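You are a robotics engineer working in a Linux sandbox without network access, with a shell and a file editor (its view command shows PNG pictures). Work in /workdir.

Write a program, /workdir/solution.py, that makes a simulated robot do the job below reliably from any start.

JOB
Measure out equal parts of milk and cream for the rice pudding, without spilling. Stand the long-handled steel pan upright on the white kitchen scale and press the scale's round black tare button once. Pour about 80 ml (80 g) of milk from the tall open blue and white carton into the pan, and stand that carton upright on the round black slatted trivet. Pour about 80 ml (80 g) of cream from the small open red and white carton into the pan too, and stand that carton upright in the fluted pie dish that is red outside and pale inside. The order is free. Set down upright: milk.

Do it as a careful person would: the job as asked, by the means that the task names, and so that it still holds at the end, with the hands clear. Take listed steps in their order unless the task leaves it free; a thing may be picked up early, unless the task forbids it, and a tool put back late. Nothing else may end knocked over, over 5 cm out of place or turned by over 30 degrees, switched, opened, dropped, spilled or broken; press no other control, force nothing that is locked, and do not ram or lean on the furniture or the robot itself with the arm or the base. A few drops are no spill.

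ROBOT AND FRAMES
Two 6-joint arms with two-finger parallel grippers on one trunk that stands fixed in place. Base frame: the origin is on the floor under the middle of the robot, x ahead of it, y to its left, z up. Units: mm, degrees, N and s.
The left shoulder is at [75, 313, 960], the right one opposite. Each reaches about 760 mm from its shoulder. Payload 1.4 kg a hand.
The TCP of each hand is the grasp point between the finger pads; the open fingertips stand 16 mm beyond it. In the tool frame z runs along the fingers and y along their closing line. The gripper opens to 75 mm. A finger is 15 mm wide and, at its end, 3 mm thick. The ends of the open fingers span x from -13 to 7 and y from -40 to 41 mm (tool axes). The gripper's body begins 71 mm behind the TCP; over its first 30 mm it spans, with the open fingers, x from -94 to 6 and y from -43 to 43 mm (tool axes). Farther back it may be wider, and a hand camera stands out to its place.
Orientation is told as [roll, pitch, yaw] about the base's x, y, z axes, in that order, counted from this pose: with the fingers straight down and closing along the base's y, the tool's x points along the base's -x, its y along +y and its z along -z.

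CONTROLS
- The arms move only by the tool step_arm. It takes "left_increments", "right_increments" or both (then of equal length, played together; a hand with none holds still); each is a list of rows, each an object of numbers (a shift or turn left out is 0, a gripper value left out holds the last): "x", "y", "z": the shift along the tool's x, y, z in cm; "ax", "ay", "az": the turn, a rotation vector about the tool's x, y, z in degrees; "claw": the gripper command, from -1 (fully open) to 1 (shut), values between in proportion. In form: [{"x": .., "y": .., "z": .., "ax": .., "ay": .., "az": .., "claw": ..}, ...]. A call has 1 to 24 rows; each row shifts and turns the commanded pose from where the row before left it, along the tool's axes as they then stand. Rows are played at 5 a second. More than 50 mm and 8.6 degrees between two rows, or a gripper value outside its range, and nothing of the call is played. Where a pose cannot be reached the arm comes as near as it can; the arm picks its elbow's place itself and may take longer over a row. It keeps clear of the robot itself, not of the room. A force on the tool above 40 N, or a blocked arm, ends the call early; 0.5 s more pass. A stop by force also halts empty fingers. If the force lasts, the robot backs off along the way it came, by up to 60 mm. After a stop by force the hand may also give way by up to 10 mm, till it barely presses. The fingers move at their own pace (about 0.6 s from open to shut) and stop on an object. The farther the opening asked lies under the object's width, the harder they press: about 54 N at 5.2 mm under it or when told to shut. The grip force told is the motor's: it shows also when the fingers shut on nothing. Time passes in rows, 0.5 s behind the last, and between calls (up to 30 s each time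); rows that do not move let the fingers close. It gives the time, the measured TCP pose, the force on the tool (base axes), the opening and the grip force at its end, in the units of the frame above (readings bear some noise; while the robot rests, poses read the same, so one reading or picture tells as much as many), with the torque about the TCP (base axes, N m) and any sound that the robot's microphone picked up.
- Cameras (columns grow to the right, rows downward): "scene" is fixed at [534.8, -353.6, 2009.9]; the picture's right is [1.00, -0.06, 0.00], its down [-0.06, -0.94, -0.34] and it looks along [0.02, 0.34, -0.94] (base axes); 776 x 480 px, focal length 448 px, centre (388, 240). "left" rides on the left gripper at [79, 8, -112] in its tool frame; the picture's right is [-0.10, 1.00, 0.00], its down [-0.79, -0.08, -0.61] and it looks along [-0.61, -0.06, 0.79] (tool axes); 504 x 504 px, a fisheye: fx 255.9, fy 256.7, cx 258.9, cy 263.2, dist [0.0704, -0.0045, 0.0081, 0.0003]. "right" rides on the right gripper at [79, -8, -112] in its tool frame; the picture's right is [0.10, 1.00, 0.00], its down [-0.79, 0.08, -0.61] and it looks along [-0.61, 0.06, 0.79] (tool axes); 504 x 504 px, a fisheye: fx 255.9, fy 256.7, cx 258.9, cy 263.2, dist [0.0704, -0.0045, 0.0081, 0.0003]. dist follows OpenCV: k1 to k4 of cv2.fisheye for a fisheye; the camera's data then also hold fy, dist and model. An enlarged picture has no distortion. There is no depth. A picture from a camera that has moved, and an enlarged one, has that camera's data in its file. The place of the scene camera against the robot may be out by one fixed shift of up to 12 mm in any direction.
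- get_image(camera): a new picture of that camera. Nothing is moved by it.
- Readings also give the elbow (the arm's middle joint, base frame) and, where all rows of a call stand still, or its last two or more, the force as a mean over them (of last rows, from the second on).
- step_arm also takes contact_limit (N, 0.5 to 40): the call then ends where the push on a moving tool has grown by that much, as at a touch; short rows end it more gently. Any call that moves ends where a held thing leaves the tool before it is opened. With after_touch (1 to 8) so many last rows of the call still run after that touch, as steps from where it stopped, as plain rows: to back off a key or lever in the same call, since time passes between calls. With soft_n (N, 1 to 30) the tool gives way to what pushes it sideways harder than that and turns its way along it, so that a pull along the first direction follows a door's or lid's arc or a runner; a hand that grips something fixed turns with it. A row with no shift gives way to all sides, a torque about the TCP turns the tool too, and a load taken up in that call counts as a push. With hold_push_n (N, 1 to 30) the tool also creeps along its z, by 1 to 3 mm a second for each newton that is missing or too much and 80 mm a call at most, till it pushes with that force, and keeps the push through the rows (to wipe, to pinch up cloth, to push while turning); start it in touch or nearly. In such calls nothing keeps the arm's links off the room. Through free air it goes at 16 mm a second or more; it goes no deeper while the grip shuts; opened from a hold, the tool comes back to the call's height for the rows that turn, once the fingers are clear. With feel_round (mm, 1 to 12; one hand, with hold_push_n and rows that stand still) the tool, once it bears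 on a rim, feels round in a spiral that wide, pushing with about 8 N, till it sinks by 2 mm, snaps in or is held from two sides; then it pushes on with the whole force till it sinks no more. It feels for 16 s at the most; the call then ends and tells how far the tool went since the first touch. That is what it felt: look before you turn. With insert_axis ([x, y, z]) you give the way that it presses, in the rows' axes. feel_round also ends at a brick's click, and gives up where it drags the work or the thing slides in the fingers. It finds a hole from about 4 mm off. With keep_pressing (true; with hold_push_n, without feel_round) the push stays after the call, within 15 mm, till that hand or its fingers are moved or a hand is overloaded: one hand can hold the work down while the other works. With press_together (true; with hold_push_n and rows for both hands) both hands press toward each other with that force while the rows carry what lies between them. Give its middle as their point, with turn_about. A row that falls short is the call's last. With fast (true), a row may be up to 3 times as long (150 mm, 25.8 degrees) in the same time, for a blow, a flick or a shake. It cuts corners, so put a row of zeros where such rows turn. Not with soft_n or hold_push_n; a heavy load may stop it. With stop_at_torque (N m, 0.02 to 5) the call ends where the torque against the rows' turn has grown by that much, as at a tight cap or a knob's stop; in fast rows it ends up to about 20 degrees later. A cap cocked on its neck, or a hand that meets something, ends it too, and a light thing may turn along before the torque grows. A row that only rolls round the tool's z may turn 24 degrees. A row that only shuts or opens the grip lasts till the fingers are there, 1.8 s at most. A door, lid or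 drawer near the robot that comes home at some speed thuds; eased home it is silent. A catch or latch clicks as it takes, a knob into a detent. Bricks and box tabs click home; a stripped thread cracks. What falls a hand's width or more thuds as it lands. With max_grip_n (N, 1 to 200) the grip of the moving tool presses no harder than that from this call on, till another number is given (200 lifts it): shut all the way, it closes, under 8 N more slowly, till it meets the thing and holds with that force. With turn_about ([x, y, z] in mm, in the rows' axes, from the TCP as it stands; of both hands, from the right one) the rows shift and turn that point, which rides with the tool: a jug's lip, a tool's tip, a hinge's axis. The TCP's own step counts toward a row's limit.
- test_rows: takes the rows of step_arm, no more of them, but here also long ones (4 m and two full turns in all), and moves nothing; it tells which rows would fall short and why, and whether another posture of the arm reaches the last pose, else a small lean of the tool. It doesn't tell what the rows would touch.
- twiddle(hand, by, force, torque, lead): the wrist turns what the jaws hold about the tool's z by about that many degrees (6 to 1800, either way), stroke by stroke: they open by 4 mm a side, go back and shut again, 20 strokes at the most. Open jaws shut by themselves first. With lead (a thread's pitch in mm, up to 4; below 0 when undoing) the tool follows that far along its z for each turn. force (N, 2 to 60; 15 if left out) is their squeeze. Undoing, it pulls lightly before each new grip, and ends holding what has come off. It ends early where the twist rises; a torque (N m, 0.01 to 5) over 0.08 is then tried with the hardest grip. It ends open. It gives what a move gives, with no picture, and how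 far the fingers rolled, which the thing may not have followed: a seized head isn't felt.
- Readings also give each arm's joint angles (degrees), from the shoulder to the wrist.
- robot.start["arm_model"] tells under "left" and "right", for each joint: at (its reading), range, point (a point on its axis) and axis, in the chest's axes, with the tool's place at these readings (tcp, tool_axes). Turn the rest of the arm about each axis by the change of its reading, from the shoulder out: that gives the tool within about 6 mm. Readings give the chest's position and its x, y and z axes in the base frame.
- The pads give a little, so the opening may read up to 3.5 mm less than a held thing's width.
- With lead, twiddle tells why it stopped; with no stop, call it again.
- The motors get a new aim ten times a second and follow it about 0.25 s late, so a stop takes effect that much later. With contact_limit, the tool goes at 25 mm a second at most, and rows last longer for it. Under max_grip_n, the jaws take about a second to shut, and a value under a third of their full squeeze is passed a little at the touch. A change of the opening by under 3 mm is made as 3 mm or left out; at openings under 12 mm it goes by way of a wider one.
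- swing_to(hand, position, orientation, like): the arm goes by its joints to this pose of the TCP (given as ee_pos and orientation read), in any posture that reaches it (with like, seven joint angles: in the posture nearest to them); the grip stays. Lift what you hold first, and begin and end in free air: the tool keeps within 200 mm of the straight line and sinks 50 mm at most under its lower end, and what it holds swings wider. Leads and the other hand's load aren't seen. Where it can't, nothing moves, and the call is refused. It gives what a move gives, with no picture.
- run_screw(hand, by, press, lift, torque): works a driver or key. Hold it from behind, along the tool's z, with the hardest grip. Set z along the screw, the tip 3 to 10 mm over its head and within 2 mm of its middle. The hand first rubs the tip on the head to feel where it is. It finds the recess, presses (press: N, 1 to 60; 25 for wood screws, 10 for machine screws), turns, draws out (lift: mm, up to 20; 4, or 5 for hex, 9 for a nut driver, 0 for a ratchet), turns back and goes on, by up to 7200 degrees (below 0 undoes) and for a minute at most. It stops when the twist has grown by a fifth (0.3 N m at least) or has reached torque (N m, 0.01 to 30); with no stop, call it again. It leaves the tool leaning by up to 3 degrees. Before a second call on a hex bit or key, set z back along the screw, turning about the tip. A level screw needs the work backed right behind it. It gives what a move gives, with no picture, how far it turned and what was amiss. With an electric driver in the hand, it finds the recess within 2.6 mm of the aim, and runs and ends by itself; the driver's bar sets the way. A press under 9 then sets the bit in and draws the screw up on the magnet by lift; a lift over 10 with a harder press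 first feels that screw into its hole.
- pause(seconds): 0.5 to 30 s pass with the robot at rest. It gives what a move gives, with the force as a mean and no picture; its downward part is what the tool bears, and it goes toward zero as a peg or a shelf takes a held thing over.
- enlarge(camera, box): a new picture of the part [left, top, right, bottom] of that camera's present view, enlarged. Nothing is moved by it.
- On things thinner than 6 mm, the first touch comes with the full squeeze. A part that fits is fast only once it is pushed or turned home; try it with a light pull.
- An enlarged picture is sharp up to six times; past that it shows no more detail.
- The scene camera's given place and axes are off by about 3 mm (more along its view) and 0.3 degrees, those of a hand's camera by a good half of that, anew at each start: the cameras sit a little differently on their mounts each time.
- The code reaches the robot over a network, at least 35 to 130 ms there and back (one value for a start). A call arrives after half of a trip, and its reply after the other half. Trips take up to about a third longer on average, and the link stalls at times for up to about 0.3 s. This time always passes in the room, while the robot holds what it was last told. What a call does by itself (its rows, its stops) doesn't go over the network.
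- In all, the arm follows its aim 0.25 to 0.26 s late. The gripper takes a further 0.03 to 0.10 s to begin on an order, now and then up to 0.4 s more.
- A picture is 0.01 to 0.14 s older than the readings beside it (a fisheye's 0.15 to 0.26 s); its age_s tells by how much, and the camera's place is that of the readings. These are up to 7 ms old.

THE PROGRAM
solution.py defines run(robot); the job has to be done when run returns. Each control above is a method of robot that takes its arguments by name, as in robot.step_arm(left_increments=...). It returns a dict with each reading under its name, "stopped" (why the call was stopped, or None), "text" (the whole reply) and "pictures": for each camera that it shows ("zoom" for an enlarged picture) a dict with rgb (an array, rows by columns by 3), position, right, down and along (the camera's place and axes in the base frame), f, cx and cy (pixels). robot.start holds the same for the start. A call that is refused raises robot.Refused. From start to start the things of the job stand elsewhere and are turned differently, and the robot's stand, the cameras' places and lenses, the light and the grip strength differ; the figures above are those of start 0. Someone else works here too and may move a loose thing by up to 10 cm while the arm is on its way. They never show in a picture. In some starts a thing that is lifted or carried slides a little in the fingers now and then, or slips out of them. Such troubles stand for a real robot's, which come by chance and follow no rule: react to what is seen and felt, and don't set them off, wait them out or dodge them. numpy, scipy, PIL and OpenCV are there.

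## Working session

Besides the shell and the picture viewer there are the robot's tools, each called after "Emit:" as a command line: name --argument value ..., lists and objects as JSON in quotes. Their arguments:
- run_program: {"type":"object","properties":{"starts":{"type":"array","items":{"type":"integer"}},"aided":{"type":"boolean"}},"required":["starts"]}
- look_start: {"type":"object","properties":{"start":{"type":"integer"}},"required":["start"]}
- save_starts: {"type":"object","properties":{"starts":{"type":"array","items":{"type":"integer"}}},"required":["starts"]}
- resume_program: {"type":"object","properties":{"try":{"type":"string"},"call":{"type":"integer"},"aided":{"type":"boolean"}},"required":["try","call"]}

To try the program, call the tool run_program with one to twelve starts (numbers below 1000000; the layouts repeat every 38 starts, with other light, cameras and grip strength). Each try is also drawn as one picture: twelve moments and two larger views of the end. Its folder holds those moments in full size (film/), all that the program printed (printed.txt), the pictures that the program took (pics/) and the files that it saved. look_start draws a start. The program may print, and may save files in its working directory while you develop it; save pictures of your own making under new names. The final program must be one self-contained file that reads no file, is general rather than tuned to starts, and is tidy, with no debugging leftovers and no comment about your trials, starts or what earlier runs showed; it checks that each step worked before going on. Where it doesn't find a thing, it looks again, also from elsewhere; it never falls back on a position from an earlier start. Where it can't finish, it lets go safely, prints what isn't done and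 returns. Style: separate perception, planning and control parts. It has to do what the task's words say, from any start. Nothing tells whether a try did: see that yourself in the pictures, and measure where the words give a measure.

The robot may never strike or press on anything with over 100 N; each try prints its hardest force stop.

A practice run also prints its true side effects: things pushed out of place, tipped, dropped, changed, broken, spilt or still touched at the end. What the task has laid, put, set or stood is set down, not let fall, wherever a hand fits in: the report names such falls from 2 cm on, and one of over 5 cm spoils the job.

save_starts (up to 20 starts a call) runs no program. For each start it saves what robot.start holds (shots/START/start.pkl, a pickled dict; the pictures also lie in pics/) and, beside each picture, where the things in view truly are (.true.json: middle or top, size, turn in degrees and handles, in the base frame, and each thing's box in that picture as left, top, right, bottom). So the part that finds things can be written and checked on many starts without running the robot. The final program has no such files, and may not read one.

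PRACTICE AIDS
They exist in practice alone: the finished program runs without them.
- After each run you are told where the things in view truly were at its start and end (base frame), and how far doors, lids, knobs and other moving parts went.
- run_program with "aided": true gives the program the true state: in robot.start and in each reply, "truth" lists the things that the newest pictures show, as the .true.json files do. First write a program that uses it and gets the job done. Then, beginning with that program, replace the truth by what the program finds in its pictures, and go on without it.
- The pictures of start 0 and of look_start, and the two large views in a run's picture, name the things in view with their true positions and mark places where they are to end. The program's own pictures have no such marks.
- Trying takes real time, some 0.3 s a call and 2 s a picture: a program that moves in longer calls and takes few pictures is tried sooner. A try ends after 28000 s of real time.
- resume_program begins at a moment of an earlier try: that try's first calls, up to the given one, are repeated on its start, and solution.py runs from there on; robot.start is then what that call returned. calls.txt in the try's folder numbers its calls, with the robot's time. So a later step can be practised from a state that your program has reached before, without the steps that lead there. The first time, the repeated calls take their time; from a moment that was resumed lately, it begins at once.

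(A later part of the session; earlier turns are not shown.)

```bash
cd /workdir && cat src/g_job.py
```

```text
# ---------------------------------------------------------------------------
# The job
# ---------------------------------------------------------------------------

PORTION, SHORTFALL, DRY_TILT = 80.0, 4.0, 48.0
STANDS = {"pan": "scale", "milk": "trivet", "cream": "dish"}
SUPPORTS = {"scale": (PLATFORM, 36.0), "trivet": (TRIVET_TOP * UP, 42.0), "dish": (DISH_FLOOR * UP, 66.0)}
LOADS = {"pan": (3.8, (18.0, 0.0, 38.0)), "milk": (2.0, (0.0, 0.0, 80.0)), "cream": (1.8, (0.0, 0.0, 50.0))}
SURVEY = np.array([(0, -18, 76, 80, 0, 0), (28, -18, 76, 80, -10, -25), (30, 5, 50, 79, -25, 15), (0, 10, 36, 78, 0, 0),
                   (-30, 0, 58, 79, 25, -15), (-28, -30, 82, 78, 10, 25), (0, -27, 100, 48, 0, 0)], float)
MAX_SETBACKS, MAX_STEPS, AWKWARD = 20, 60, 35.0


def survey_joints(side, number):
    sign = -1.0 if side == "left" else 1.0
    return SURVEY[number] * (sign, 1, 1, 1, -sign, sign) + (10, 0, 0, 0, 90, 0)


class Job:
    """Does whichever step is due, and gets over setbacks by looking and planning anew."""

    def __init__(self, robot):
        self.world = World()
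        self.body = Body(robot, self.world)
        self.counter, self.random = np.empty((0, 2)), np.random.default_rng(0)
        self.views, self.seen, self.checked, self.faint, self.blind_spots = [], set(), set(), set(), []
        self.tared, self.finished, self.zero, self.poured = False, False, {}, {}

    # Knowing where things are

    def room(self, side, parked=False):
        joints = {side: survey_joints(side, 0) for side in SIDES} if parked else self.body.joints()
        return Room(self.world, side, self.counter, joints, self.body.gaps())

    def stands(self, name):
        """Whether a thing rests on its stand."""
        if name in self.world.holder or not {name, STANDS[name]} <= set(self.world.anchor):
            return False
        middle, radius = SUPPORTS[STANDS[name]]
        offset = (inverse(self.world.pose(STANDS[name])) @ self.world.pose(name))[:3, 3] - middle
        return length(offset[:2]) < radius and abs(offset[2]) < 6.0

    def note_ground(self):
        self.counter = np.vstack([self.counter, footprints(self.world)])
        self.counter = self.counter[ConvexHull(self.counter).vertices]

    def survey(self):
        """Look over the counter from several sides, to learn the arms' errors and find the things."""
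        body, views = self.body, []
        raised = {side: shift(z=max(0.0, 1015.0 - arm.reading[2, 3])) @ arm.reading for side, arm in body.arms.items()}
        body.swing({side: arm_joints(side, raised[side]).clip(JOINT_MIN, JOINT_MAX) for side in SIDES})
        for side in SIDES:
            body.home(side, survey_joints(side, 0))
        for number in (*range(1, len(SURVEY)), 0):
            body.swing({side: survey_joints(side, number) for side in SIDES})
            views += body.views()
        calibrate(self.world, views)
        if not [name for name in MODELS if detect(self.world, name, views, POOR_FIT)]:
            raise Trouble("none of the things is found")
        self.note_ground()

    def place(self, name):
        """Where the foot of a thing is."""
        return self.world.placed(name, self.views[0])[:3, 3]

    def look(self, closely=None):
        """Follow the things in new pictures, and break off the step if two looks agree that one has been moved."""
        world, body, before, earlier, suspects = self.world, self.body, self.world.copy(), self.views, []
        for _ in range(2):
            if suspects:
                world.adopt(before)
                body.wait(2.0)
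            self.views = body.views()
            close_ups = [body.close_up(side, self.place(closely) + 30.0 * UP, 150.0) for side in SIDES if closely]
            self.seen, gone = observe(world, earlier, self.views + [view for view in close_ups if view])
            suspects = [name for name in suspects if name not in self.seen]
            suspects = displaced(before, world) + [name for name in gone if name not in self.faint] + suspects
            if not suspects:
                return
        self.note_ground()
        raise Lost(suspects[0])

    def need(self, name):
        """Make sure that a thing is where it is thought to be."""
        if name not in self.seen | self.checked:
            self.body.wait(1.5)
            self.look(closely=name)
            if name not in self.seen:
                raise Lost(name)

    def find(self, name):
        """Look at a thing from several places with a free hand, and if need be all over the counter."""
        world, views = self.world, []
        self.look()
        places = [self.place(name)] if name in world.anchor else []
        for place in places + [np.array([560.0, y, COUNTER]) for y in (280.0, -280.0, 0.0)]:
            room = min((self.room(side) for side in SIDES if not self.body.load(side)),
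                       key=lambda room: abs(room.facing(place)))
            lookouts = Lookouts(room, place + 30.0 * UP, (30.0, 42.0, 55.0), (25.0, 12.0))
            for tool in lookouts.rank(room.neighbour, room.neighbour)[1][:3]:
                self.body.set_gap(room.side, OPENING)
                self.travel(room.side, tool)
                views = views[-6:] + self.views
                if len(views) > 2 and name not in world.holder and detect(world, name, views):
                    self.seen.add(name)
                    break
            if name in self.seen:
                self.checked.add(name)
                if places and length(self.place(name) - places[0]) < 10.0:
                    self.faint.add(name)
                return self.note_ground()
        raise Trouble(f"the {name} is not found standing upright")

    def weigh(self, sides=SIDES):
        """What the scale shows to the first hand that can read it, or None."""
        for side in sides:
            view = self.body.close_up(side, carry(self.world.pose("scale"), DISPLAY[None])[0], 42.0)
            grams = view and read_display(self.world, view)
            if grams is not None:
                return grams
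        return None

    def watch(self, side, lookouts):
        """Take a hand to a lookout from which it reads the scale, and give the reading."""
        fresh = [tool for tool in lookouts if all(length(tool[:3, 3] - spot) > 40.0 for spot in self.blind_spots)]
        self.body.set_gap(side, OPENING)
        for tool in fresh or lookouts:
            self.travel(side, tool)
            grams = self.weigh([side])
            if grams is not None:
                return grams
            self.blind_spots.append(tool[:3, 3])
        raise Setback("the scale's display cannot be read")

    # Moving

    def travel(self, side, goal):
        """Take a hand through free room to a pose, looking at each stop."""
        body, load = self.body, self.body.load(side)
        states = route(self.room(side), body.tool(side), goal, body.arms[side].gap, load, self.random)
        for start, end in zip(states, states[1:]):
            pieces = int(span(start, end) / 300.0) + 1
            for state in between(start, end, np.arange(1, pieces + 1) / pieces):
                body.go(side, hand_pose(*state), CARRY_SPEED if load else FREE_SPEED)
                self.look()
                if load and differ(load[1], self.world.pose(load[0]), 14.0, 12.0):
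                    drop = (body.tool(side) @ (load[1] - self.world.pose(load[0])))[2, 3]
                    body.go(side, shift(z=max(drop, 0.0)) @ body.tool(side))
                    raise Setback(f"the {load[0]} has slid in the fingers")

    def park(self, side):
        if abs(self.body.arms[side].aim - survey_joints(side, 0)).max() > 3.0:
            self.travel(side, self.world.tool(side, survey_joints(side, 0)))
        self.body.set_gap(side, OPENING)

    # Steps

    def take(self, name):
        """Grip a thing and lift it."""
        world, body, stand, pour = self.world, self.body, STANDS[name], self.to_pour(name)
        room = self.room("left" if world.pose(name)[1, 3] > 0 else "right", parked=True)
        cost, side, grip = plan_grip(room, name, stand, pour)
        if not cost < AWKWARD:
            cost, side, grip = plan_grip(room, name, None, False)
        if side is None:
            raise Trouble(f"the {name} is out of reach")
        self.park(other(side))
        way = plan_way_out(self.room(side), name, world.pose(name), inverse(grip), STANDOFF)[1]
        body.set_gap(side, opening(name))
        self.travel(side, drawn_back(world.pose(name) @ grip, way, STANDOFF))
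        self.need(name)
        for _ in range(2):
            body.go(side, drawn_back(world.pose(name) @ grip, way, 0.0))
            body.trim(side)
            self.look()
        self.need(name)
        body.go(side, drawn_back(world.pose(name) @ grip, way, 0.0))
        body.go(side, world.pose(name) @ grip)
        body.set_gap(side, 0.0)
        if not body.holds(side, name):
            body.set_gap(side, opening(name))
            body.go(side, drawn_back(body.tool(side), way, STANDOFF))
            raise Lost(name)
        off = to_vector(inverse(world.tool(side, body.arms[side].joints)) @ world.pose(name) @ grip)
        self.lift(side, name, to_pose(off * (1, 0, 1, 0, 1, 0)) @ inverse(grip))

    def lift(self, side, name, held):
        """Lift a gripped thing, and put it back if it slips in the fingers."""
        world, body, arm = self.world, self.body, self.body.arms[side]
        pose, start, gap = world.pose(name), body.tool(side), arm.gap
        world.put(name, held, side)
        self.views = body.views()
        arm.point = carry(held, np.array([LOADS[name][1]]))[0]
        body.bear(side, LOADS[name][0] - 0.0098 * self.poured.get(name, 0.0))
        body.go(side, shift(z=LIFT) @ start)
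        body.trim(side, 3, weighing=True)
        self.look()
        slide = to_vector(inverse(held) @ world.pose(name))
        borne = arm.force > 0.5 * LOADS[name][0] if name == "pan" else name in self.seen
        if not (borne and abs(arm.gap - gap) < 2.0 and length(slide[:3]) < 18.0):
            body.go(side, shift(z=min(max(-slide[2], 0.0), LIFT)) @ start, 0.5 * NEAR_SPEED)
            body.bear(side, 0.0)
            self.release(name, pose)
            raise Lost(name)

    def release(self, name, pose):
        """Let go of a held thing that rests at a pose, and draw the hand back."""
        world, body, side, held = self.world, self.body, self.world.holder[name], self.world.pose(name)
        arm = body.arms[side]
        arm.force = 0.0
        body.play(side, [arm.joints] * 2)
        world.put(name, pose)
        body.set_gap(side, opening(name))
        way = plan_way_out(self.room(side), name, body.tool(side) @ held, held, 20.0)[1]
        body.go(side, drawn_back(body.tool(side), way, 20.0))

    def leave(self, name, stand, place):
        """Set a held thing down and let go; place gives its pose by the latest pictures."""
        world, body, side = self.world, self.body, self.world.holder[name]

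        def tool(height):
            return shift(z=height) @ place() @ inverse(world.pose(name))

        self.travel(side, tool(HOVER[stand]))
        if stand in MODELS:
            self.need(stand)
        body.go(side, tool(20.0))
        body.trim(side, weighing=True)
        self.look()
        body.go(side, tool(16.0))
        body.go(side, tool(-4.0), 0.5 * NEAR_SPEED)
        body.bear(side, -0.3, 5)
        pose = world.tool(side, body.arms[side].joints) @ world.pose(name)
        gap = pose[2, 3] - place()[2, 3]
        if abs(gap) > 12.0:
            world.put(name, world.pose(name) @ shift(z=-gap), side)
            body.bear(side, LOADS[name][0])
            body.go(side, tool(HOVER[stand]))
            raise Setback(f"the {name} does not come to rest on the {stand} where it should")
        self.release(name, upright(pose, place()[2, 3]))
        self.look()
        self.park(side)
        self.need(name)

    def tare(self):
        """Press the tare button, and see that the display goes to zero."""
        world, body = self.world, self.body
        plans = {side: plan_press(self.room(side, parked=True)) for side in SIDES}
        side = min(SIDES, key=lambda side: plans[side][0] + (side == "left"))
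        cost, press = plans[side]
        if np.isinf(cost):
            raise Trouble("the tare button is out of reach")

        def tool(height):
            return over_button(world.pose("scale"), press, height)

        self.park(other(side))
        body.set_gap(side, 0.0)
        self.travel(side, tool(80.0))
        if self.weigh([side, other(side)]) != 0:
            self.need("scale")
            for height in (35.0, 14.0):
                body.go(side, tool(height))
                body.trim(side)
                self.look()
            self.need("scale")
            body.arms[side].point = FINGERTIP
            body.go(side, tool(8.0))
            body.go(side, tool(-3.0), 0.5 * NEAR_SPEED)
            body.bear(side, -3.5, 4)
            body.bear(side, 0.0, 3)
            body.go(side, tool(14.0))
            body.go(side, tool(80.0))
            body.wait(3.0)
            self.look()
        for _ in range(3):
            grams = self.weigh([side, other(side)])
            if grams is None:
                room = self.room(side)
                grams = self.watch(side, room.display_lookouts.rank(room.neighbour, room.neighbour)[1])
            if abs(grams) <= 1:
                self.tared = True
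                return
            body.wait(2.0)
        raise Setback("the scale has not gone to zero")

    def pour(self, name, way, limit, lookouts):
        """Pour a portion from a held carton while the other hand watches the display."""
        world, body, side = self.world, self.body, self.world.holder[name]
        grams = self.watch(other(side), lookouts)
        zero, tilt = self.zero.setdefault(name, grams), 0.0

        def tool(tilts):
            return pouring(name, world.pose("pan"), way, tilts) @ inverse(world.pose(name))

        def tip(goal, speed=None):
            nonlocal tilt
            parts = eased(min(int(np.pi / 2 * abs(goal - tilt) / speed / ROW_TIME) + 2, ROWS_PER_CALL)) if speed else [1.0]
            tilts, tilt = between(tilt, goal, parts), goal
            body.follow(side, tool(tilts))

        def read(last):
            for _ in range(2):
                grams = self.weigh([other(side)])
                if grams is not None and -14.0 <= grams - zero - last <= 45.0:
                    body.arms[side].force -= 0.0098 * (grams - zero - last)
                    return grams - zero
            self.blind_spots.append(body.tool(other(side))[:3, 3])
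            raise Setback("the scale's display cannot be read")

        self.travel(side, tool(np.array(0.0)))
        self.need("pan")
        try:
            tip(DRY_TILT, 22.0)
            body.trim(side, weighing=True)
            self.look()
            body.go(side, tool(np.array(DRY_TILT)))
            grams = read(grams - zero)
            while grams < PORTION - SHORTFALL and tilt < limit:
                doser, waited = Doser(MODELS[name], PORTION, grams, body.time), 0
                while not doser.enough() and waited < 8:
                    tip(min(tilt + doser.step(tilt), limit))
                    doser.note(read(doser.grams), body.time)
                    waited += tilt >= limit and doser.rate < 0.5
                if waited < 8:
                    tip(tilt - min(doser.degrees(tilt, 6.0), 7.0), 6.0)
                body.wait(1.0)
                grams = read(doser.grams)
            self.poured[name] = grams
        finally:
            for goal, speed in ((max(tilt - 25.0, DRY_TILT), 10.0), (DRY_TILT, 20.0), (0.0, 22.0)):
                with contextlib.suppress(Setback):
                    if name in world.holder:
                        tip(min(tilt, goal), speed)
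        body.trim(side, weighing=True)
        self.look()

    def to_pour(self, name):
        return name in CARTONS and name not in self.poured

    def use(self, name):
        """Do what is due with a held thing, or else set it aside to take it better."""
        world, stand, held = self.world, STANDS[name], self.world.pose(name)
        room = self.room(world.holder[name])
        if self.to_pour(name) and self.stands("pan"):
            cost, *plan = plan_pour(room, name, held)
            if cost < AWKWARD and inverse(held)[2, 3] < MODELS[name].height - 10.0:
                return self.pour(name, *plan)
        else:
            if stand not in world.anchor:
                raise Lost(stand)
            cost, pose = plan_stand(self.room(room.side, parked=True), name, held, stand)
            if cost < AWKWARD:
                if plan_stand(room, name, held, stand)[0] > cost + 1.0 or stand == "scale":
                    self.park(other(room.side))
                return self.leave(name, stand, lambda: world.pose(stand) @ pose)
        self.park(other(room.side))
        cost, spot = plan_spot(self.room(room.side, parked=True), name, held, stand, self.to_pour(name))
        if np.isinf(cost):
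            raise Trouble(f"there is no way to go on with the {name}")
        return self.leave(name, "counter", lambda: spot)

    def step(self):
        """Do the step that is due."""
        if not len(self.counter):
            return self.survey()
        for name in self.world.holder:
            return self.use(name)
        for name, stand in STANDS.items():
            for thing in {name, stand} - set(self.world.anchor):
                raise Lost(thing)
            if self.to_pour(name) or not self.stands(name):
                return self.take(name)
            if not self.tared:
                return self.tare()
        for side in SIDES:
            self.park(side)
        self.look()
        self.finished = all(map(self.stands, STANDS))

    def work(self):
        setbacks, lost = 0, None
        for _ in range(MAX_STEPS):
            try:
                if lost:
                    self.find(lost)
                else:
                    self.step()
                    self.checked.clear()
                lost = None
            except Setback as setback:
                lost, setbacks = setback.args[0] if isinstance(setback, Lost) else lost, setbacks + 1
                if setbacks > MAX_SETBACKS:
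                    raise
            if self.finished:
                return
        raise Trouble("it takes too many steps")

    def let_go(self):
        """Stand whatever is held where it is safe, and draw the hands back."""
        for name, side in list(self.world.holder.items()):
            for _ in range(3):
                with contextlib.suppress(Trouble):
                    if name in self.world.holder:
                        spot = plan_spot(self.room(side), name, self.world.pose(name))[1]
                        if spot is not None:
                            self.leave(name, "counter", lambda: spot)
        for side in SIDES:
            with contextlib.suppress(Trouble):
                if len(self.counter) and not self.body.load(side):
                    self.park(side)

    def undone(self):
        """What is not done, in words."""
        missing = [f"the {name} is not on the {STANDS[name]}" for name in STANDS if not self.stands(name)]
        missing += [] if self.tared else ["the scale is not tared"]
        return missing + [f"{self.poured.get(name, 0):.0f} g of {name} are measured out, not {PORTION:.0f} g"
                          for name in CARTONS if abs(self.poured.get(name, 0) - PORTION) > 10.0]


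def run(robot):
    job = Job(robot)
    try:
        job.work()
    except (Trouble, robot.Refused) as trouble:
        print(f"Stopped: {'cannot see the ' if isinstance(trouble, Lost) else ''}{trouble}.")
        job.let_go()
    missing = job.undone()
    print("Not done: " + "; ".join(missing) + "." if missing else
          "Done: {milk:.0f} g of milk and {cream:.0f} g of cream are in the pan.".format(**job.poured))
```

```bash
cd /workdir && cat src/a_geometry.py src/b_models.py
```

```text
"""Measure milk and cream into a pan on a kitchen scale.

Units are mm, degrees, N and g. A pose is a 4 x 4 matrix, or a stack of them.
The parts are: geometry, models of the things, perception, planning, control
and the job itself.
"""
import collections
import contextlib
import functools
import itertools

import cv2
import numpy as np
from scipy.optimize import least_squares
from scipy.sparse import csr_matrix
from scipy.sparse.csgraph import dijkstra
from scipy.spatial import ConvexHull, cKDTree
from scipy.spatial.distance import cdist
from scipy.spatial.transform import Rotation


class Trouble(Exception):
    """A step of the job cannot be done."""


class Setback(Trouble):
    """A step has gone wrong in a way that another try may put right."""


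class Lost(Setback):
    """The thing that is named is not where it was thought to be."""


# ---------------------------------------------------------------------------
# Geometry
# ---------------------------------------------------------------------------

SIDES = ("left", "right")
UP = np.array([0.0, 0.0, 1.0])
COUNTER = 900.0
UPPER_ARM, FOREARM, WRIST = 264.0, (245.0, 60.0), 74.0
OPENING = 75.0


def other(side):
    return SIDES[1 - SIDES.index(side)]


def table(*axes):
    """All combinations of the given values, as one array for each."""
    return [part.ravel() for part in np.meshgrid(*axes, indexing="ij")]


def shift(x=0.0, y=0.0, z=0.0):
    offset = np.stack(np.broadcast_arrays(x, y, z), -1)
    pose = np.tile(np.eye(4), offset.shape[:-1] + (1, 1))
    pose[..., :3, 3] = offset
    return pose


def turn(axis, degrees):
    """Rotation about the axis "x", "y" or "z"."""
    angle = np.radians(degrees)
    i, j = {"x": (1, 2), "y": (2, 0), "z": (0, 1)}[axis]
    pose = np.tile(np.eye(4), np.shape(angle) + (1, 1))
    pose[..., i, i] = pose[..., j, j] = np.cos(angle)
    pose[..., j, i] = np.sin(angle)
    pose[..., i, j] = -np.sin(angle)
    return pose


def to_pose(vector):
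    """Pose from a position and a rotation vector."""
    pose = shift(*vector[:3])
    pose[:3, :3] = cv2.Rodrigues(np.radians(vector[3:6]))[0]
    return pose


def to_vector(pose):
    return np.r_[pose[:3, 3], Rotation.from_matrix(pose[:3, :3]).as_rotvec(degrees=True)]


def inverse(pose):
    return np.linalg.inv(pose)


def carry(pose, points):
    """Points given in the frame of a pose, in the frame outside it."""
    return points @ np.swapaxes(pose[..., :3, :3], -1, -2) + pose[..., None, :3, 3]


def length(vectors):
    return np.sqrt(np.sum(np.square(vectors), -1))


def heading(vector):
    return np.degrees(np.arctan2(vector[..., 1], vector[..., 0]))


def wrap(degrees):
    return (degrees + 180.0) % 360.0 - 180.0


def lean(pose):
    return np.degrees(np.arccos(np.clip(pose[..., 2, 2], -1, 1)))


def upright(pose, height):
    """A pose set straight, with its foot at a height."""
    return shift(*pose[:2, 3], height) @ turn("z", heading(pose[:3, 0]))


def between(start, end, parts):
    return start + np.multiply.outer(parts, end - start)


LEVEL_TOOL = turn("y", 90.0)
WRIST_TO_TCP = shift(44.0, 0.0, 166.3)
LENS, FINGERTIP = np.array([79.0, 0.0, -112.0]), np.array([4.0, 0.0, 16.0])


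def hand_pose(x=0.0, y=0.0, z=0.0, yaw=0.0, dip=0.0, roll=0.0):
    """The tool at a place, heading for yaw and pointing down by dip."""
    return shift(x, y, z) @ turn("z", yaw) @ turn("y", dip) @ turn("x", roll) @ LEVEL_TOOL


def hand_state(tool):
    """The six values from which hand_pose makes a tool pose."""
    attitude = Rotation.from_matrix((tool @ LEVEL_TOOL.T)[:3, :3])
    return np.r_[tool[:3, 3], attitude.as_euler("ZYX", degrees=True)]


def arm_frames(side, joints):
    """Shoulder, elbow, forearm end, wrist and tool frames, by the readings."""
    sign = -1.0 if side == "left" else 1.0
    q = np.moveaxis(np.asarray(joints, float), -1, 0)
    shoulder = shift(60.0, -300.0 * sign, 960.0) @ turn("z", sign * q[0]) @ shift(20.0)
    elbow = shoulder @ turn("y", q[1]) @ shift(z=UPPER_ARM) @ turn("y", q[2] - 90.0)
    forearm = elbow @ shift(FOREARM[0], 0.0, FOREARM[1]) @ turn("y", q[3])
    wrist = forearm @ shift(WRIST) @ turn("z", sign * (90.0 - q[4])) @ turn("x", sign * q[5])
    return shoulder, elbow, forearm, wrist, wrist @ LEVEL_TOOL @ WRIST_TO_TCP


def arm_joints(side, tool):
    """Joint angles for tool poses, NaN where they are out of reach."""
    sign = -1.0 if side == "left" else 1.0
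    wrist = shift(-60.0, 300.0 * sign, -960.0) @ tool @ inverse(LEVEL_TOOL @ WRIST_TO_TCP)
    swing = heading(wrist[..., :3, 3])
    m = turn("z", -swing) @ wrist
    pitch = np.arctan2(-m[..., 2, 0], m[..., 0, 0])
    yaw = np.degrees(np.arcsin(np.clip(m[..., 1, 0], -1, 1)))
    roll = np.degrees(np.arctan2(-m[..., 1, 2], m[..., 1, 1]))
    out = m[..., 0, 3] - 20.0 - WRIST * np.cos(pitch)
    up = m[..., 2, 3] + WRIST * np.sin(pitch)
    lower = np.hypot(*FOREARM)
    cosine = (out ** 2 + up ** 2 - UPPER_ARM ** 2 - lower ** 2) / (2 * UPPER_ARM * lower)
    bend = np.arccos(np.where(abs(cosine) <= 1, cosine, np.nan))
    q2 = np.degrees(np.arctan2(out, up) - np.arctan2(lower * np.sin(bend), UPPER_ARM + lower * cosine))
    q3 = np.degrees(bend + np.arctan2(FOREARM[1], FOREARM[0]))
    q4 = wrap(np.degrees(pitch) - q2 - q3 + 90.0)
    return np.stack([sign * swing, q2, q3, q4, 90.0 - sign * yaw, sign * roll], -1)


FINGER_BALLS = 32
COARSE_BALLS = np.r_[0:32:4, 15, 31:54]


def hand_balls(gap):
    """Balls as rows of middle and radius that cover the gripper, its fingers first."""
    finger = []
    for z, count in ((12.0, 2), (0.0, 3), (-14.0, 3), (-30.0, 4), (-50.0, 4)):
        radius = 5.6 - 0.1 * z
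        finger += [(x, gap / 2 + radius - 1, z, radius) for x in np.linspace(7 - radius, z - 28 + radius, count)]
    body = [(x, y, -85.0, 18.0) for x in (-78.0, -44.0, -10.0) for y in (-28.0, 0.0, 28.0)]
    rest = [(-44, 0, -122, 35), (-44, 0, -166, 42), (10, 0, -120, 16), (45, 0, -120, 14), (79, 0, -120, 21)]
    return np.vstack([finger, np.multiply(finger, (1, -1, 1, 1)), body, rest])


def place_balls(pose, balls):
    middles = carry(pose, balls[:, :3])
    return np.concatenate([middles, np.broadcast_to(balls[:, 3:], middles.shape[:-1] + (1,))], -1)


def arm_balls(frames, gap):
    """Balls that cover an arm with the given frames, from the fingers to the elbow."""
    _, elbow, forearm, _, tool = frames
    links = np.array([(x, 0, FOREARM[1], 36) for x in (200, 160, 120, 80, 40)] + [(0, 0, 10, 55)], float)
    return np.concatenate([place_balls(tool, hand_balls(gap)),
                           place_balls(forearm, np.array([(0.0, 0, 0, 45), (WRIST, 0, 25, 42)])),
                           place_balls(elbow, links)], -2)


def ball_distance(points, balls):
    """Distance from points to the nearest of some balls."""
    return (cdist(points.reshape(-1, 3), balls[:, :3]) - balls[:, 3]).min(1).reshape(points.shape[:-1])

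# ---------------------------------------------------------------------------
# Models of the things: each has its origin in the middle of its foot
# ---------------------------------------------------------------------------

EDGE_STEP = 6.0


def line(start, end, face=UP, next_face=-UP):
    """Edge points as rows of place, tangent and the normals of the two faces."""
    start, end = np.array(start, float), np.array(end, float)
    count = max(2, int(length(end - start) / EDGE_STEP))
    places = start + np.outer((np.arange(count) + 0.5) / count, end - start)
    rest = np.r_[(end - start) / length(end - start), face, next_face]
    return np.c_[places, np.tile(rest, (count, 1))]


def arc(centre, radius, start=0.0, end=360.0, wall=0):
    """A level arc; with wall = 1 or -1 the top or the foot of an outer wall."""
    count = max(3, int(np.radians(end - start) * max(radius, 15.0) / EDGE_STEP))
    angle = np.radians(start + (end - start) * (np.arange(count) + 0.5) / count)
    out = np.c_[np.cos(angle), np.sin(angle), 0 * angle]
    up = np.tile(UP, (count, 1))
    return np.c_[centre + radius * out, np.cross(up, out), up * (wall or 1), out if wall else -up]


def rectangle(centre, depth, width, corner=0.0, wall=0):
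    """A level rectangle, with wall as for an arc."""
    parts, half = [], np.array([depth, width, 0.0]) / 2
    for quarter in range(4):
        out, along = turn("z", 90.0 * quarter)[:3, :2].T
        middle, run = centre + out * half, along * (abs(along) @ half - corner)
        parts.append(line(middle - run, middle + run, UP * (wall or 1), out if wall else -UP))
        if corner:
            parts.append(arc(middle + run - out * corner, corner, 90.0 * quarter, 90.0 * quarter + 90.0, wall))
    return np.vstack(parts)


def rod(start, end, across, depth, sides):
    """The long edges of a round rod, of which two make its outline from any side."""
    start, end = np.array(start, float), np.array(end, float)
    first = np.array([0.0, 1.0, 0.0])
    second = np.cross(end - start, first) / length(end - start)
    angle = np.arange(2 * sides + 1)[:, None] * np.pi / sides
    places = across * np.cos(angle) * first + depth * np.sin(angle) * second
    normals = depth * np.cos(angle) * first + across * np.sin(angle) * second
    return np.vstack([line(start + places[k], end + places[k], normals[k - 1], normals[k + 1])
                      for k in range(1, 2 * sides, 2)])


def lathe(profile):
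    """The level edges of a turned body whose profile is given as radii and heights, from its foot up."""
    profile, parts = np.array(profile, float), []
    runs = np.diff(profile, axis=0)
    for (radius, z), faces in zip(profile[1:], zip(runs, runs[1:])):
        part = arc(z * UP, radius, wall=1)
        parts.append(np.hstack([part[:, :6], *[rise * part[:, 9:] - run * UP for run, rise in faces]]))
    return np.vstack(parts)


def ring(radius, z, count):
    angle = np.linspace(0.0, 2 * np.pi, count, endpoint=False)
    return np.c_[radius * np.cos(angle), radius * np.sin(angle), np.full(count, z)]


def walls(middle, half, rounding):
    """Points on the upright walls of a box with rounded upright edges."""
    half = np.array(half)
    points = np.transpose(table(*[np.linspace(-size, size, int(size / 20.0) + 2) for size in half]))
    points = points[(abs(points[:, :2]) == half[:2]).any(1)]
    core = points[:, :2].clip(rounding - half[:2], half[:2] - rounding)
    out = points[:, :2] - core
    return np.c_[core + out * rounding / (length(out)[:, None] + 1e-9), points[:, 2]] + middle


class Model:
    """What a thing looks like and the room it takes up.

    edges: its outline; solids: boxes with rounded upright edges as (middle, half
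    size, rounding); symmetry: the turn after which its outline is the same, 0 for
    a round thing; crispness: the share of its outline that pictures usually show;
    rims: the part of it that is the same however the thing is turned; patches:
    (colour, points, share of them that show it); mark: (colour, points) that tell
    how it is turned; face: a patch on its surface that bears out a faint outline.
    """

    width = 7.4

    def __init__(self, edges, solids, symmetry, crispness, rims=None, patches=(), mark=None, face=None):
        self.edges, self.solids, self.symmetry, self.crispness = np.vstack(edges), solids, symmetry, crispness
        self.rims, self.patches, self.mark, self.face = rims, patches, mark, face
        self.skin = np.vstack([walls(*solid) for solid in solids])

    def distance(self, pose, points):
        """Distance from points to the thing at a pose, below zero inside it."""
        inside, nearest = carry(inverse(pose), points.reshape(-1, 3)), np.inf
        for middle, half, rounding in self.solids:
            x, y, z = (abs(inside - middle) - half + (rounding, rounding, 0.0)).T
            flat = np.hypot(x.clip(0), y.clip(0)) + np.maximum(x, y).clip(max=0) - rounding
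            nearest = np.minimum(nearest, np.hypot(flat.clip(0), z.clip(0)) + np.maximum(flat, z).clip(max=0))
        return nearest.reshape(points.shape[:-1])


class Carton(Model):
    """An open carton with a short spout in the middle of its flat top."""

    def __init__(self, width, height, colour):
        self.width, self.height = width, height
        self.lip = np.array([10.0, 0.0, height + 13.0])
        edges = [rectangle(0 * UP, width, width, wall=-1), rectangle(height * UP, width, width, wall=1)]
        for quarter in range(4):
            a, b = turn("z", 90.0 * quarter)[:3, :2].T
            edges.append(line((a + b) * width / 2, (a + b) * width / 2 + height * UP, a, b))
        core = np.vstack([ring(0.3 * width, z, 4) for z in np.linspace(0.1, 0.9, 5) * height])
        solids = [(UP * height / 2, (width / 2 + 1, width / 2 + 1, height / 2), 0.0),
                  (UP * (height + 6.5), (12.0, 12.0, 6.5), 12.0)]
        super().__init__(edges, solids, 90.0, 0.76, patches=[(colour + " or pale", core, 1.0), (colour, core, 0.15)])


PAN_RIM, PAN_HEIGHT = 70.0, 72.0
SCALE_TOP, PLATFORM = 18.0, np.array([18.0, 0.0, 18.0])
DISPLAY, BUTTON = np.array([-86.0, 0.0, 18.0]), np.array([-86.0, -55.0, 21.0])
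TRIVET_TOP, DISH_FLOOR = 18.0, 7.0
SLATS = np.vstack([ring(radius, TRIVET_TOP, int(radius / 4)) for radius in (25.0, 52.0, 76.0)])
HANDLE = between(np.array([125.0, 0.0, 66.0]), np.array([200.0, 0.0, 84.0]), np.linspace(0.0, 1.0, 10))
CARTONS = ("milk", "cream")

MODELS = {
    "dish": Model(
        [arc(42.5 * UP, 128.0)], [(22.5 * UP, (130.0, 130.0, 22.5), 130.0)], 0.0, 0.88,
        rims=arc(42.5 * UP, 128.0),
        patches=[("pale", np.vstack([ring(105.0, 43.0, 12), ring(50.0, 43.0, 6)]), 1.0),
                 ("red", ring(110.0, 15.0, 16), 0.1)]),
    "milk": Carton(66.8, 220.5, "blue"),
    "cream": Carton(53.3, 120.5, "red"),
    "scale": Model(
        [rectangle(16.5 * UP, 218.0, 170.0, 17.0, wall=1), rectangle(12.0 * UP, 220.0, 170.0, 17.0, wall=-1),
         rectangle(DISPLAY, 22.0, 60.0), arc(BUTTON - 2.5 * UP, 8.5)],
        [(9.0 * UP, (110.0, 85.0, 9.0), 17.0)], 180.0, 0.9, mark=("spot", ring(4.0, 0.0, 6) + BUTTON),
        patches=[("pale", np.vstack([ring(75.0, SCALE_TOP, 12), ring(35.0, SCALE_TOP, 6)]), 1.0)]),
    "pan": Model(
        [arc(PAN_HEIGHT * UP, PAN_RIM, -60.0, 240.0), rod((105.0, 0.0, 59.0), (205.0, 0.0, 82.0), 14.0, 11.0, 8),
         rod((78.0, 0.0, 54.0), (103.0, 0.0, 58.5), 11.5, 8.5, 8), rod(5.0 * UP, 60.0 * UP, 65.7, 65.7, 24),
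         lathe([(0.0, 0.0), (61.0, 0.0), (64.3, 1.5), (65.7, 5.0), (65.7, 60.0)])],
        [(38.0 * UP, (71.0, 71.0, 38.0), 71.0), ((105.0, 0.0, 60.0), (40.0, 14.0, 18.0), 5.0),
         ((180.0, 0.0, 79.0), (40.0, 17.0, 20.0), 10.0)], 360.0, 0.66,
        rims=arc(PAN_HEIGHT * UP, PAN_RIM), mark=("pale", ring(5.0, 57.0, 6) + (88.0, 0.0, 0.0)),
        face=("neutral", HANDLE, 0.8)),
    "trivet": Model(
        [arc(17.0 * UP, 89.5, wall=1), arc(10.0 * UP, 89.5, wall=-1)],
        [(9.0 * UP, (90.0, 90.0, 9.0), 90.0)], 0.0, 0.7,
        rims=arc(17.0 * UP, 89.5), patches=[("grey", SLATS, 0.9), ("striped", SLATS, 0.6)], face=("grey", SLATS, 0.9)),
}
```

```bash
cd /workdir && cat lg.sh; cat dev/wrap.py; cat devsol.py; grep -n '!!!\|STOPPED' runs/024_start76/log.txt | head -20
```

```text
#!/bin/bash
# lg.sh run from to : brief log
awk -v a=${2:-0} -v b=${3:-9999} '$1>=a && $1<=b' /workdir/runs/$1/log.txt | grep -v -e '  tilt ' -e ' gap left\| gap right' | sed -e 's/ cpu[0-9.]*$//' -e 's/  */ /g' -e 's/\. / /g' -e 's/\[ /[/g' -e 's/ -\?0 -\?0 -\?0 \?\]/]/g' | cut -c1-${W:-230}
"""dev wrapper: logs to log.txt, pickles looks and job snapshots"""
import sys,os,time,pickle,traceback,copy
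sys.path.insert(0,'/workdir')
import numpy as np,cv2
import importlib
sol=importlib.import_module(os.environ.get('SOL','sol'))
from sol import *
from off import truth_pose,TN
np.set_printoptions(precision=1,suppress=True,linewidth=220)
S=type('S',(),dict(n=0,t=0,truth=[],f=None,job=None,k=0,fits=[]))()
def log(*a):
    print('%3d %5.1f'%(S.n,S.t),*a,file=S.f,flush=True)
class Rob:
    def __init__(s,r): s.r=r;s.start=r.start;s.Refused=r.Refused
    def __getattr__(s,k):
        f=getattr(s.r,k)
        def g(**kw):
            rep=f(**kw);S.n+=1;S.t=rep.get('time',S.t)
            if rep.get('truth') and k=='get_image': S.truth=rep['truth']+S.truth[:40]
            if rep.get('stopped'): log('STOPPED',rep['stopped'],rep['text'][:400])
            t=rep.get('text','')
            for l in t.split('\n'):
                if 'sound' in l.lower() or 'heard' in l.lower(): log('SOUND',l[:200])
            if k=='step_arm' and not rep.get('stopped') and any(x in t for x in('out of reach','short','slid','slip','left the')): log('TEXT',t[:300].replace('\n',' / '))
            S.last=rep
            return rep
        return g
def pack(v):
    d=dict(v.__dict__);d['_maps']={};d['rgb']=cv2.imencode('.png',v.rgb.astype('uint8'),[cv2.IMWRITE_PNG_COMPRESSION,1])[1];return d
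def unpack(d):
    v=sol.View.__new__(sol.View);v.__dict__.update(d);v.rgb=cv2.imdecode(d['rgb'],1);return v
def wstate(w): return dict(mean=w.mean.copy(),covariance=w.covariance.copy(),anchor=dict(w.anchor),holder=dict(w.holder))
def unworld(d):
    w=sol.World();w.__dict__.update(copy.deepcopy(d));return w
def hook(obj,name,before=None,after=None):
    f=getattr(obj,name)
    def g(*a,**k):
        if before: before(*a,**k)
        r=f(*a,**k)
        if after: after(r,*a,**k)
        return r
    setattr(obj,name,g)
def ps(P): return '[%.0f %.0f %.0f|%.0f l%.1f]'%(*P[:3,3],heading(P[:3,0]),lean(P))
def hs(P): return '(%.0f %.0f %.0f|%.0f %.0f %.0f)'%tuple(hand_state(P))
def install():
    cv2.setNumThreads(1)
    os.makedirs('looks',exist_ok=True)
    J,B=sol.Job,sol.Body
    def views_after(r,b):
        S.views=r;S.vn=S.n
        pickle.dump(dict(w=wstate(b.world),v=[pack(v) for v in r],truth=S.truth,t=S.t),open('looks/%03d.pkl'%S.n,'wb'))
    hook(B,'views',after=views_after)
    def cu(r,b,*a):
        if r is not None: pickle.dump(dict(w=wstate(b.world),v=[pack(r)],t=S.t),open('looks/%03dz.pkl'%S.n,'wb'))
    hook(B,'close_up',after=cu)
    hook(sol,'align',after=lambda r,w,n,v,*a:S.fits.append((n,r[1],r[2])))
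    def printed(r,w,n,*a): S.fits.append(('PRINT',0,float(r)))
    hook(sol,'follow_print',after=printed)
    def fits():
        o='';last=None
        for n,c,s in S.fits:
            o+=(' %s %d:'%(n[:3],c) if n!=last else '/')+'%.0f'%(100*s);last=n
        S.fits=[];return o
    look=J.look
    def look2(j,*a,**k):
        w=j.world;S.fits=[];w0=w.copy();t0=time.process_time()
        try: return look(j,*a,**k)
        finally:
            o=''
            for n in w.anchor:
                if n not in w0.anchor: continue
                d=to_vector(inverse(w0.pose(n))@w.pose(n))
                if length(d[:3])>2 or length(d[3:] if MODELS[n].symmetry else d[3:5])>1.5: o+=' D%s%s'%(n[:3],d)
            for h in SIDES:
                q=j.body.arms[h].joints;d=w.tool(h,q)[:3,3]-w0.tool(h,q)[:3,3]
                if length(d)>1.5: o+=' D%s%s'%(h[0],d)
            for n,h in w.holder.items():
                P=w.tool(h,j.body.arms[h].joints)@w.pose(n);T=truth_pose(n,S.truth);t=[t for t in S.truth if t['name']==TN[n]]
                o+=' held'+ps(P)+' F%.1f gap%.1f'%(j.body.arms[h].force,j.body.arms[h].gap)+(' true tilt %s'%t[0].get('tilt') if t else '')
            log('  look',fits(),o,'cpu%.1f'%(time.process_time()-t0))
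    J.look=look2
    def snap(j):
        d={k:v for k,v in j.__dict__.items() if k not in('world','body','views')};d['views']=[pack(v) for v in j.views]
        pickle.dump(dict(job=d,w=wstate(j.world),arms=j.body.arms,lenses={h:pack(v) for h,v in j.body.lenses.items()}),open('looks/%03ds.pkl'%S.n,'wb'))
    hook(J,'step',before=snap)
    def surveyed(r,j):
        w=j.world;log('survey',fits())
        for h in SIDES: log(' ',h,w.part(h)[:9])
        log(' ',*[n+ps(w.pose(n))+(ps(truth_pose(n,S.truth)) if truth_pose(n,S.truth) is not None else '') for n in w.anchor])
    hook(J,'survey',after=surveyed)
    import fcntl,ctypes,gc
    def lock(*a): S.lock=open('/tmp/survey%d.lock'%(os.getpid()%2),'w');fcntl.flock(S.lock,fcntl.LOCK_EX)
    def unlock(*a): gc.collect();ctypes.CDLL('libc.so.6').malloc_trim(0);S.lock.close()
    hook(sol,'calibrate',before=lock);hook(J,'survey',after=unlock)
    for n in('take','tare','find','park','let_go'): hook(J,n,before=lambda j,*a,n=n,**k:log(n.upper(),*[x for x in a if isinstance(x,str)]))
    hook(J,'need',before=lambda j,n:n in j.seen|j.checked or log('  NEED',n))
    hook(J,'find',after=lambda r,j,*a:log('  found',fits()))
    hook(J,'leave',before=lambda j,n,s,p:log('LEAVE',n,s,ps(p())))
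    hook(J,'pour',before=lambda j,n,w,l,*a:log('POUR',n,w,l))
    hook(J,'weigh',after=lambda r,j,*a:log('  weigh',r))
    hook(sol,'route',after=lambda r,room,*a:log('  route',room.side,*['(%.0f %.0f %.0f|%.0f %.0f %.0f)'%tuple(x) for x in r]))
    hook(sol,'plan_grip',after=lambda r,*a:log('  grip %.1f'%r[0],r[1],hs(r[2]) if r[1] else ''))
    for n in('plan_pour','plan_stand','plan_spot'): pass
    hook(B,'set_gap',after=lambda r,b,h,g,*a,**k:log('  gap',h,g,b.arms[h].gap) if g==0 else None)
    def trimmed(r,b,h,*a,**k):
        A=b.arms[h];log('  trim',h,'off',b.world.tool(h,A.joints)[:3,3]-b.tool(h)[:3,3],'bias',A.bias,'F%.1f'%A.force)
    hook(B,'trim',after=trimmed)
    def borne(r,b,h,*a,**k):
        A=b.arms[h];log('  bear',h,'off',b.world.tool(h,A.joints)[:3,3]-b.tool(h)[:3,3],'F%.1f'%A.force)
    hook(B,'bear',after=borne)
    def gone(r,b,h,t,speed=sol.NEAR_SPEED):
        if speed<=sol.NEAR_SPEED: log('  go',h,to_vector(inverse(b.tool(h))@b.world.tool(h,b.arms[h].joints)),'gap%.0f'%b.arms[h].gap)
    hook(B,'go',after=gone)
    hook(sol.Doser,'step',after=lambda r,d,t,*a:log('    tilt %.1f g %s rate %.1f step %.2f'%(t,d.grams,d.rate,r)))
    oi=sol.Setback.__init__
    def init(s,*a): log('!!!',type(s).__name__,*a);Exception.__init__(s,*a)
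    sol.Setback.__init__=init
    hook(J,'__init__',after=lambda r,j,*a:setattr(S,'job',j))
def run(robot,resume=None):
    S.f=open('log.txt','w');install();t0=time.process_time()
    r=Rob(robot)
    if resume:
        d=pickle.load(open(resume,'rb'));S.n=int(resume.split('/')[-1][:3])
        def init(j,robot):
            j.world=unworld(d['w']);j.__dict__.update(d['job']);j.views=[unpack(v) for v in j.views];b=j.body=sol.Body.__new__(sol.Body)
            b.robot,b.world,b.time,b.arms=robot,j.world,0,d['arms'];b.lenses={h:unpack(v) for h,v in d['lenses'].items()};S.job=j
        sol.Job.__init__=init;sol.Job.survey=lambda j:None
    try: sol.run(r)
    except Exception:
        log(traceback.format_exc());print(traceback.format_exc()[-600:])
    log('END cpu %.0f'%(time.process_time()-t0),S.job.poured)
import sys; sys.path.insert(0,'/workdir/dev')
import wrap
def run(robot): wrap.run(robot)
31: 80 125.7 STOPPED stopped in row 2 (left hand): the arm was blocked; the commanded pose is now the measured one time: 125.7
43: 81 126.5 !!! Setback a move was stopped: stopped in row 2 (left hand): the arm was blocked; the commanded pose is now the measured one
49: 87 133.2 STOPPED stopped in row 2 (left hand): the arm was blocked; the commanded pose is now the measured one time: 133.2
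61: 88 134.0 !!! Setback a move was stopped: stopped in row 2 (left hand): the arm was blocked; the commanded pose is now the measured one
65: 89 136.0 STOPPED stopped in row 3 (left hand): the arm was blocked; the commanded pose is now the measured one time: 136.0
77: 90 136.8 !!! Setback a move was stopped: stopped in row 3 (left hand): the arm was blocked; the commanded pose is now the measured one
81: 91 138.7 STOPPED stopped in row 3 (left hand): the arm was blocked; the commanded pose is now the measured one time: 138.7
93: 92 139.4 !!! Setback a move was stopped: stopped in row 3 (left hand): the arm was blocked; the commanded pose is now the measured one
97: 93 141.6 STOPPED stopped in row 4 (left hand): the arm was blocked; the commanded pose is now the measured one time: 141.6
109: 94 142.4 !!! Setback a move was stopped: stopped in row 4 (left hand): the arm was blocked; the commanded pose is now the measured one
113: 95 144.3 STOPPED stopped in row 3 (left hand): the arm was blocked; the commanded pose is now the measured one time: 144.3
125: 96 145.1 !!! Setback a move was stopped: stopped in row 3 (left hand): the arm was blocked; the commanded pose is now the measured one
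129: 97 147.0 STOPPED stopped in row 3 (left hand): the arm was blocked; the commanded pose is now the measured one time: 147.0
141: 98 147.8 !!! Setback a move was stopped: stopped in row 3 (left hand): the arm was blocked; the commanded pose is now the measured one
145: 99 149.7 STOPPED stopped in row 3 (left hand): the arm was blocked; the commanded pose is now the measured one time: 149.7
157:100 150.5 !!! Setback a move was stopped: stopped in row 3 (left hand): the arm was blocked; the commanded pose is now the measured one
161:101 152.4 STOPPED stopped in row 3 (left hand): the arm was blocked; the commanded pose is now the measured one time: 152.4
173:102 153.2 !!! Setback a move was stopped: stopped in row 3 (left hand): the arm was blocked; the commanded pose is now the measured one
178:107 159.0 STOPPED stopped in row 3 (left hand): the arm was blocked; the commanded pose is now the measured one time: 159.0
190:108 159.8 !!! Setback a move was stopped: stopped in row 3 (left hand): the arm was blocked; the commanded pose is now the measured one
```

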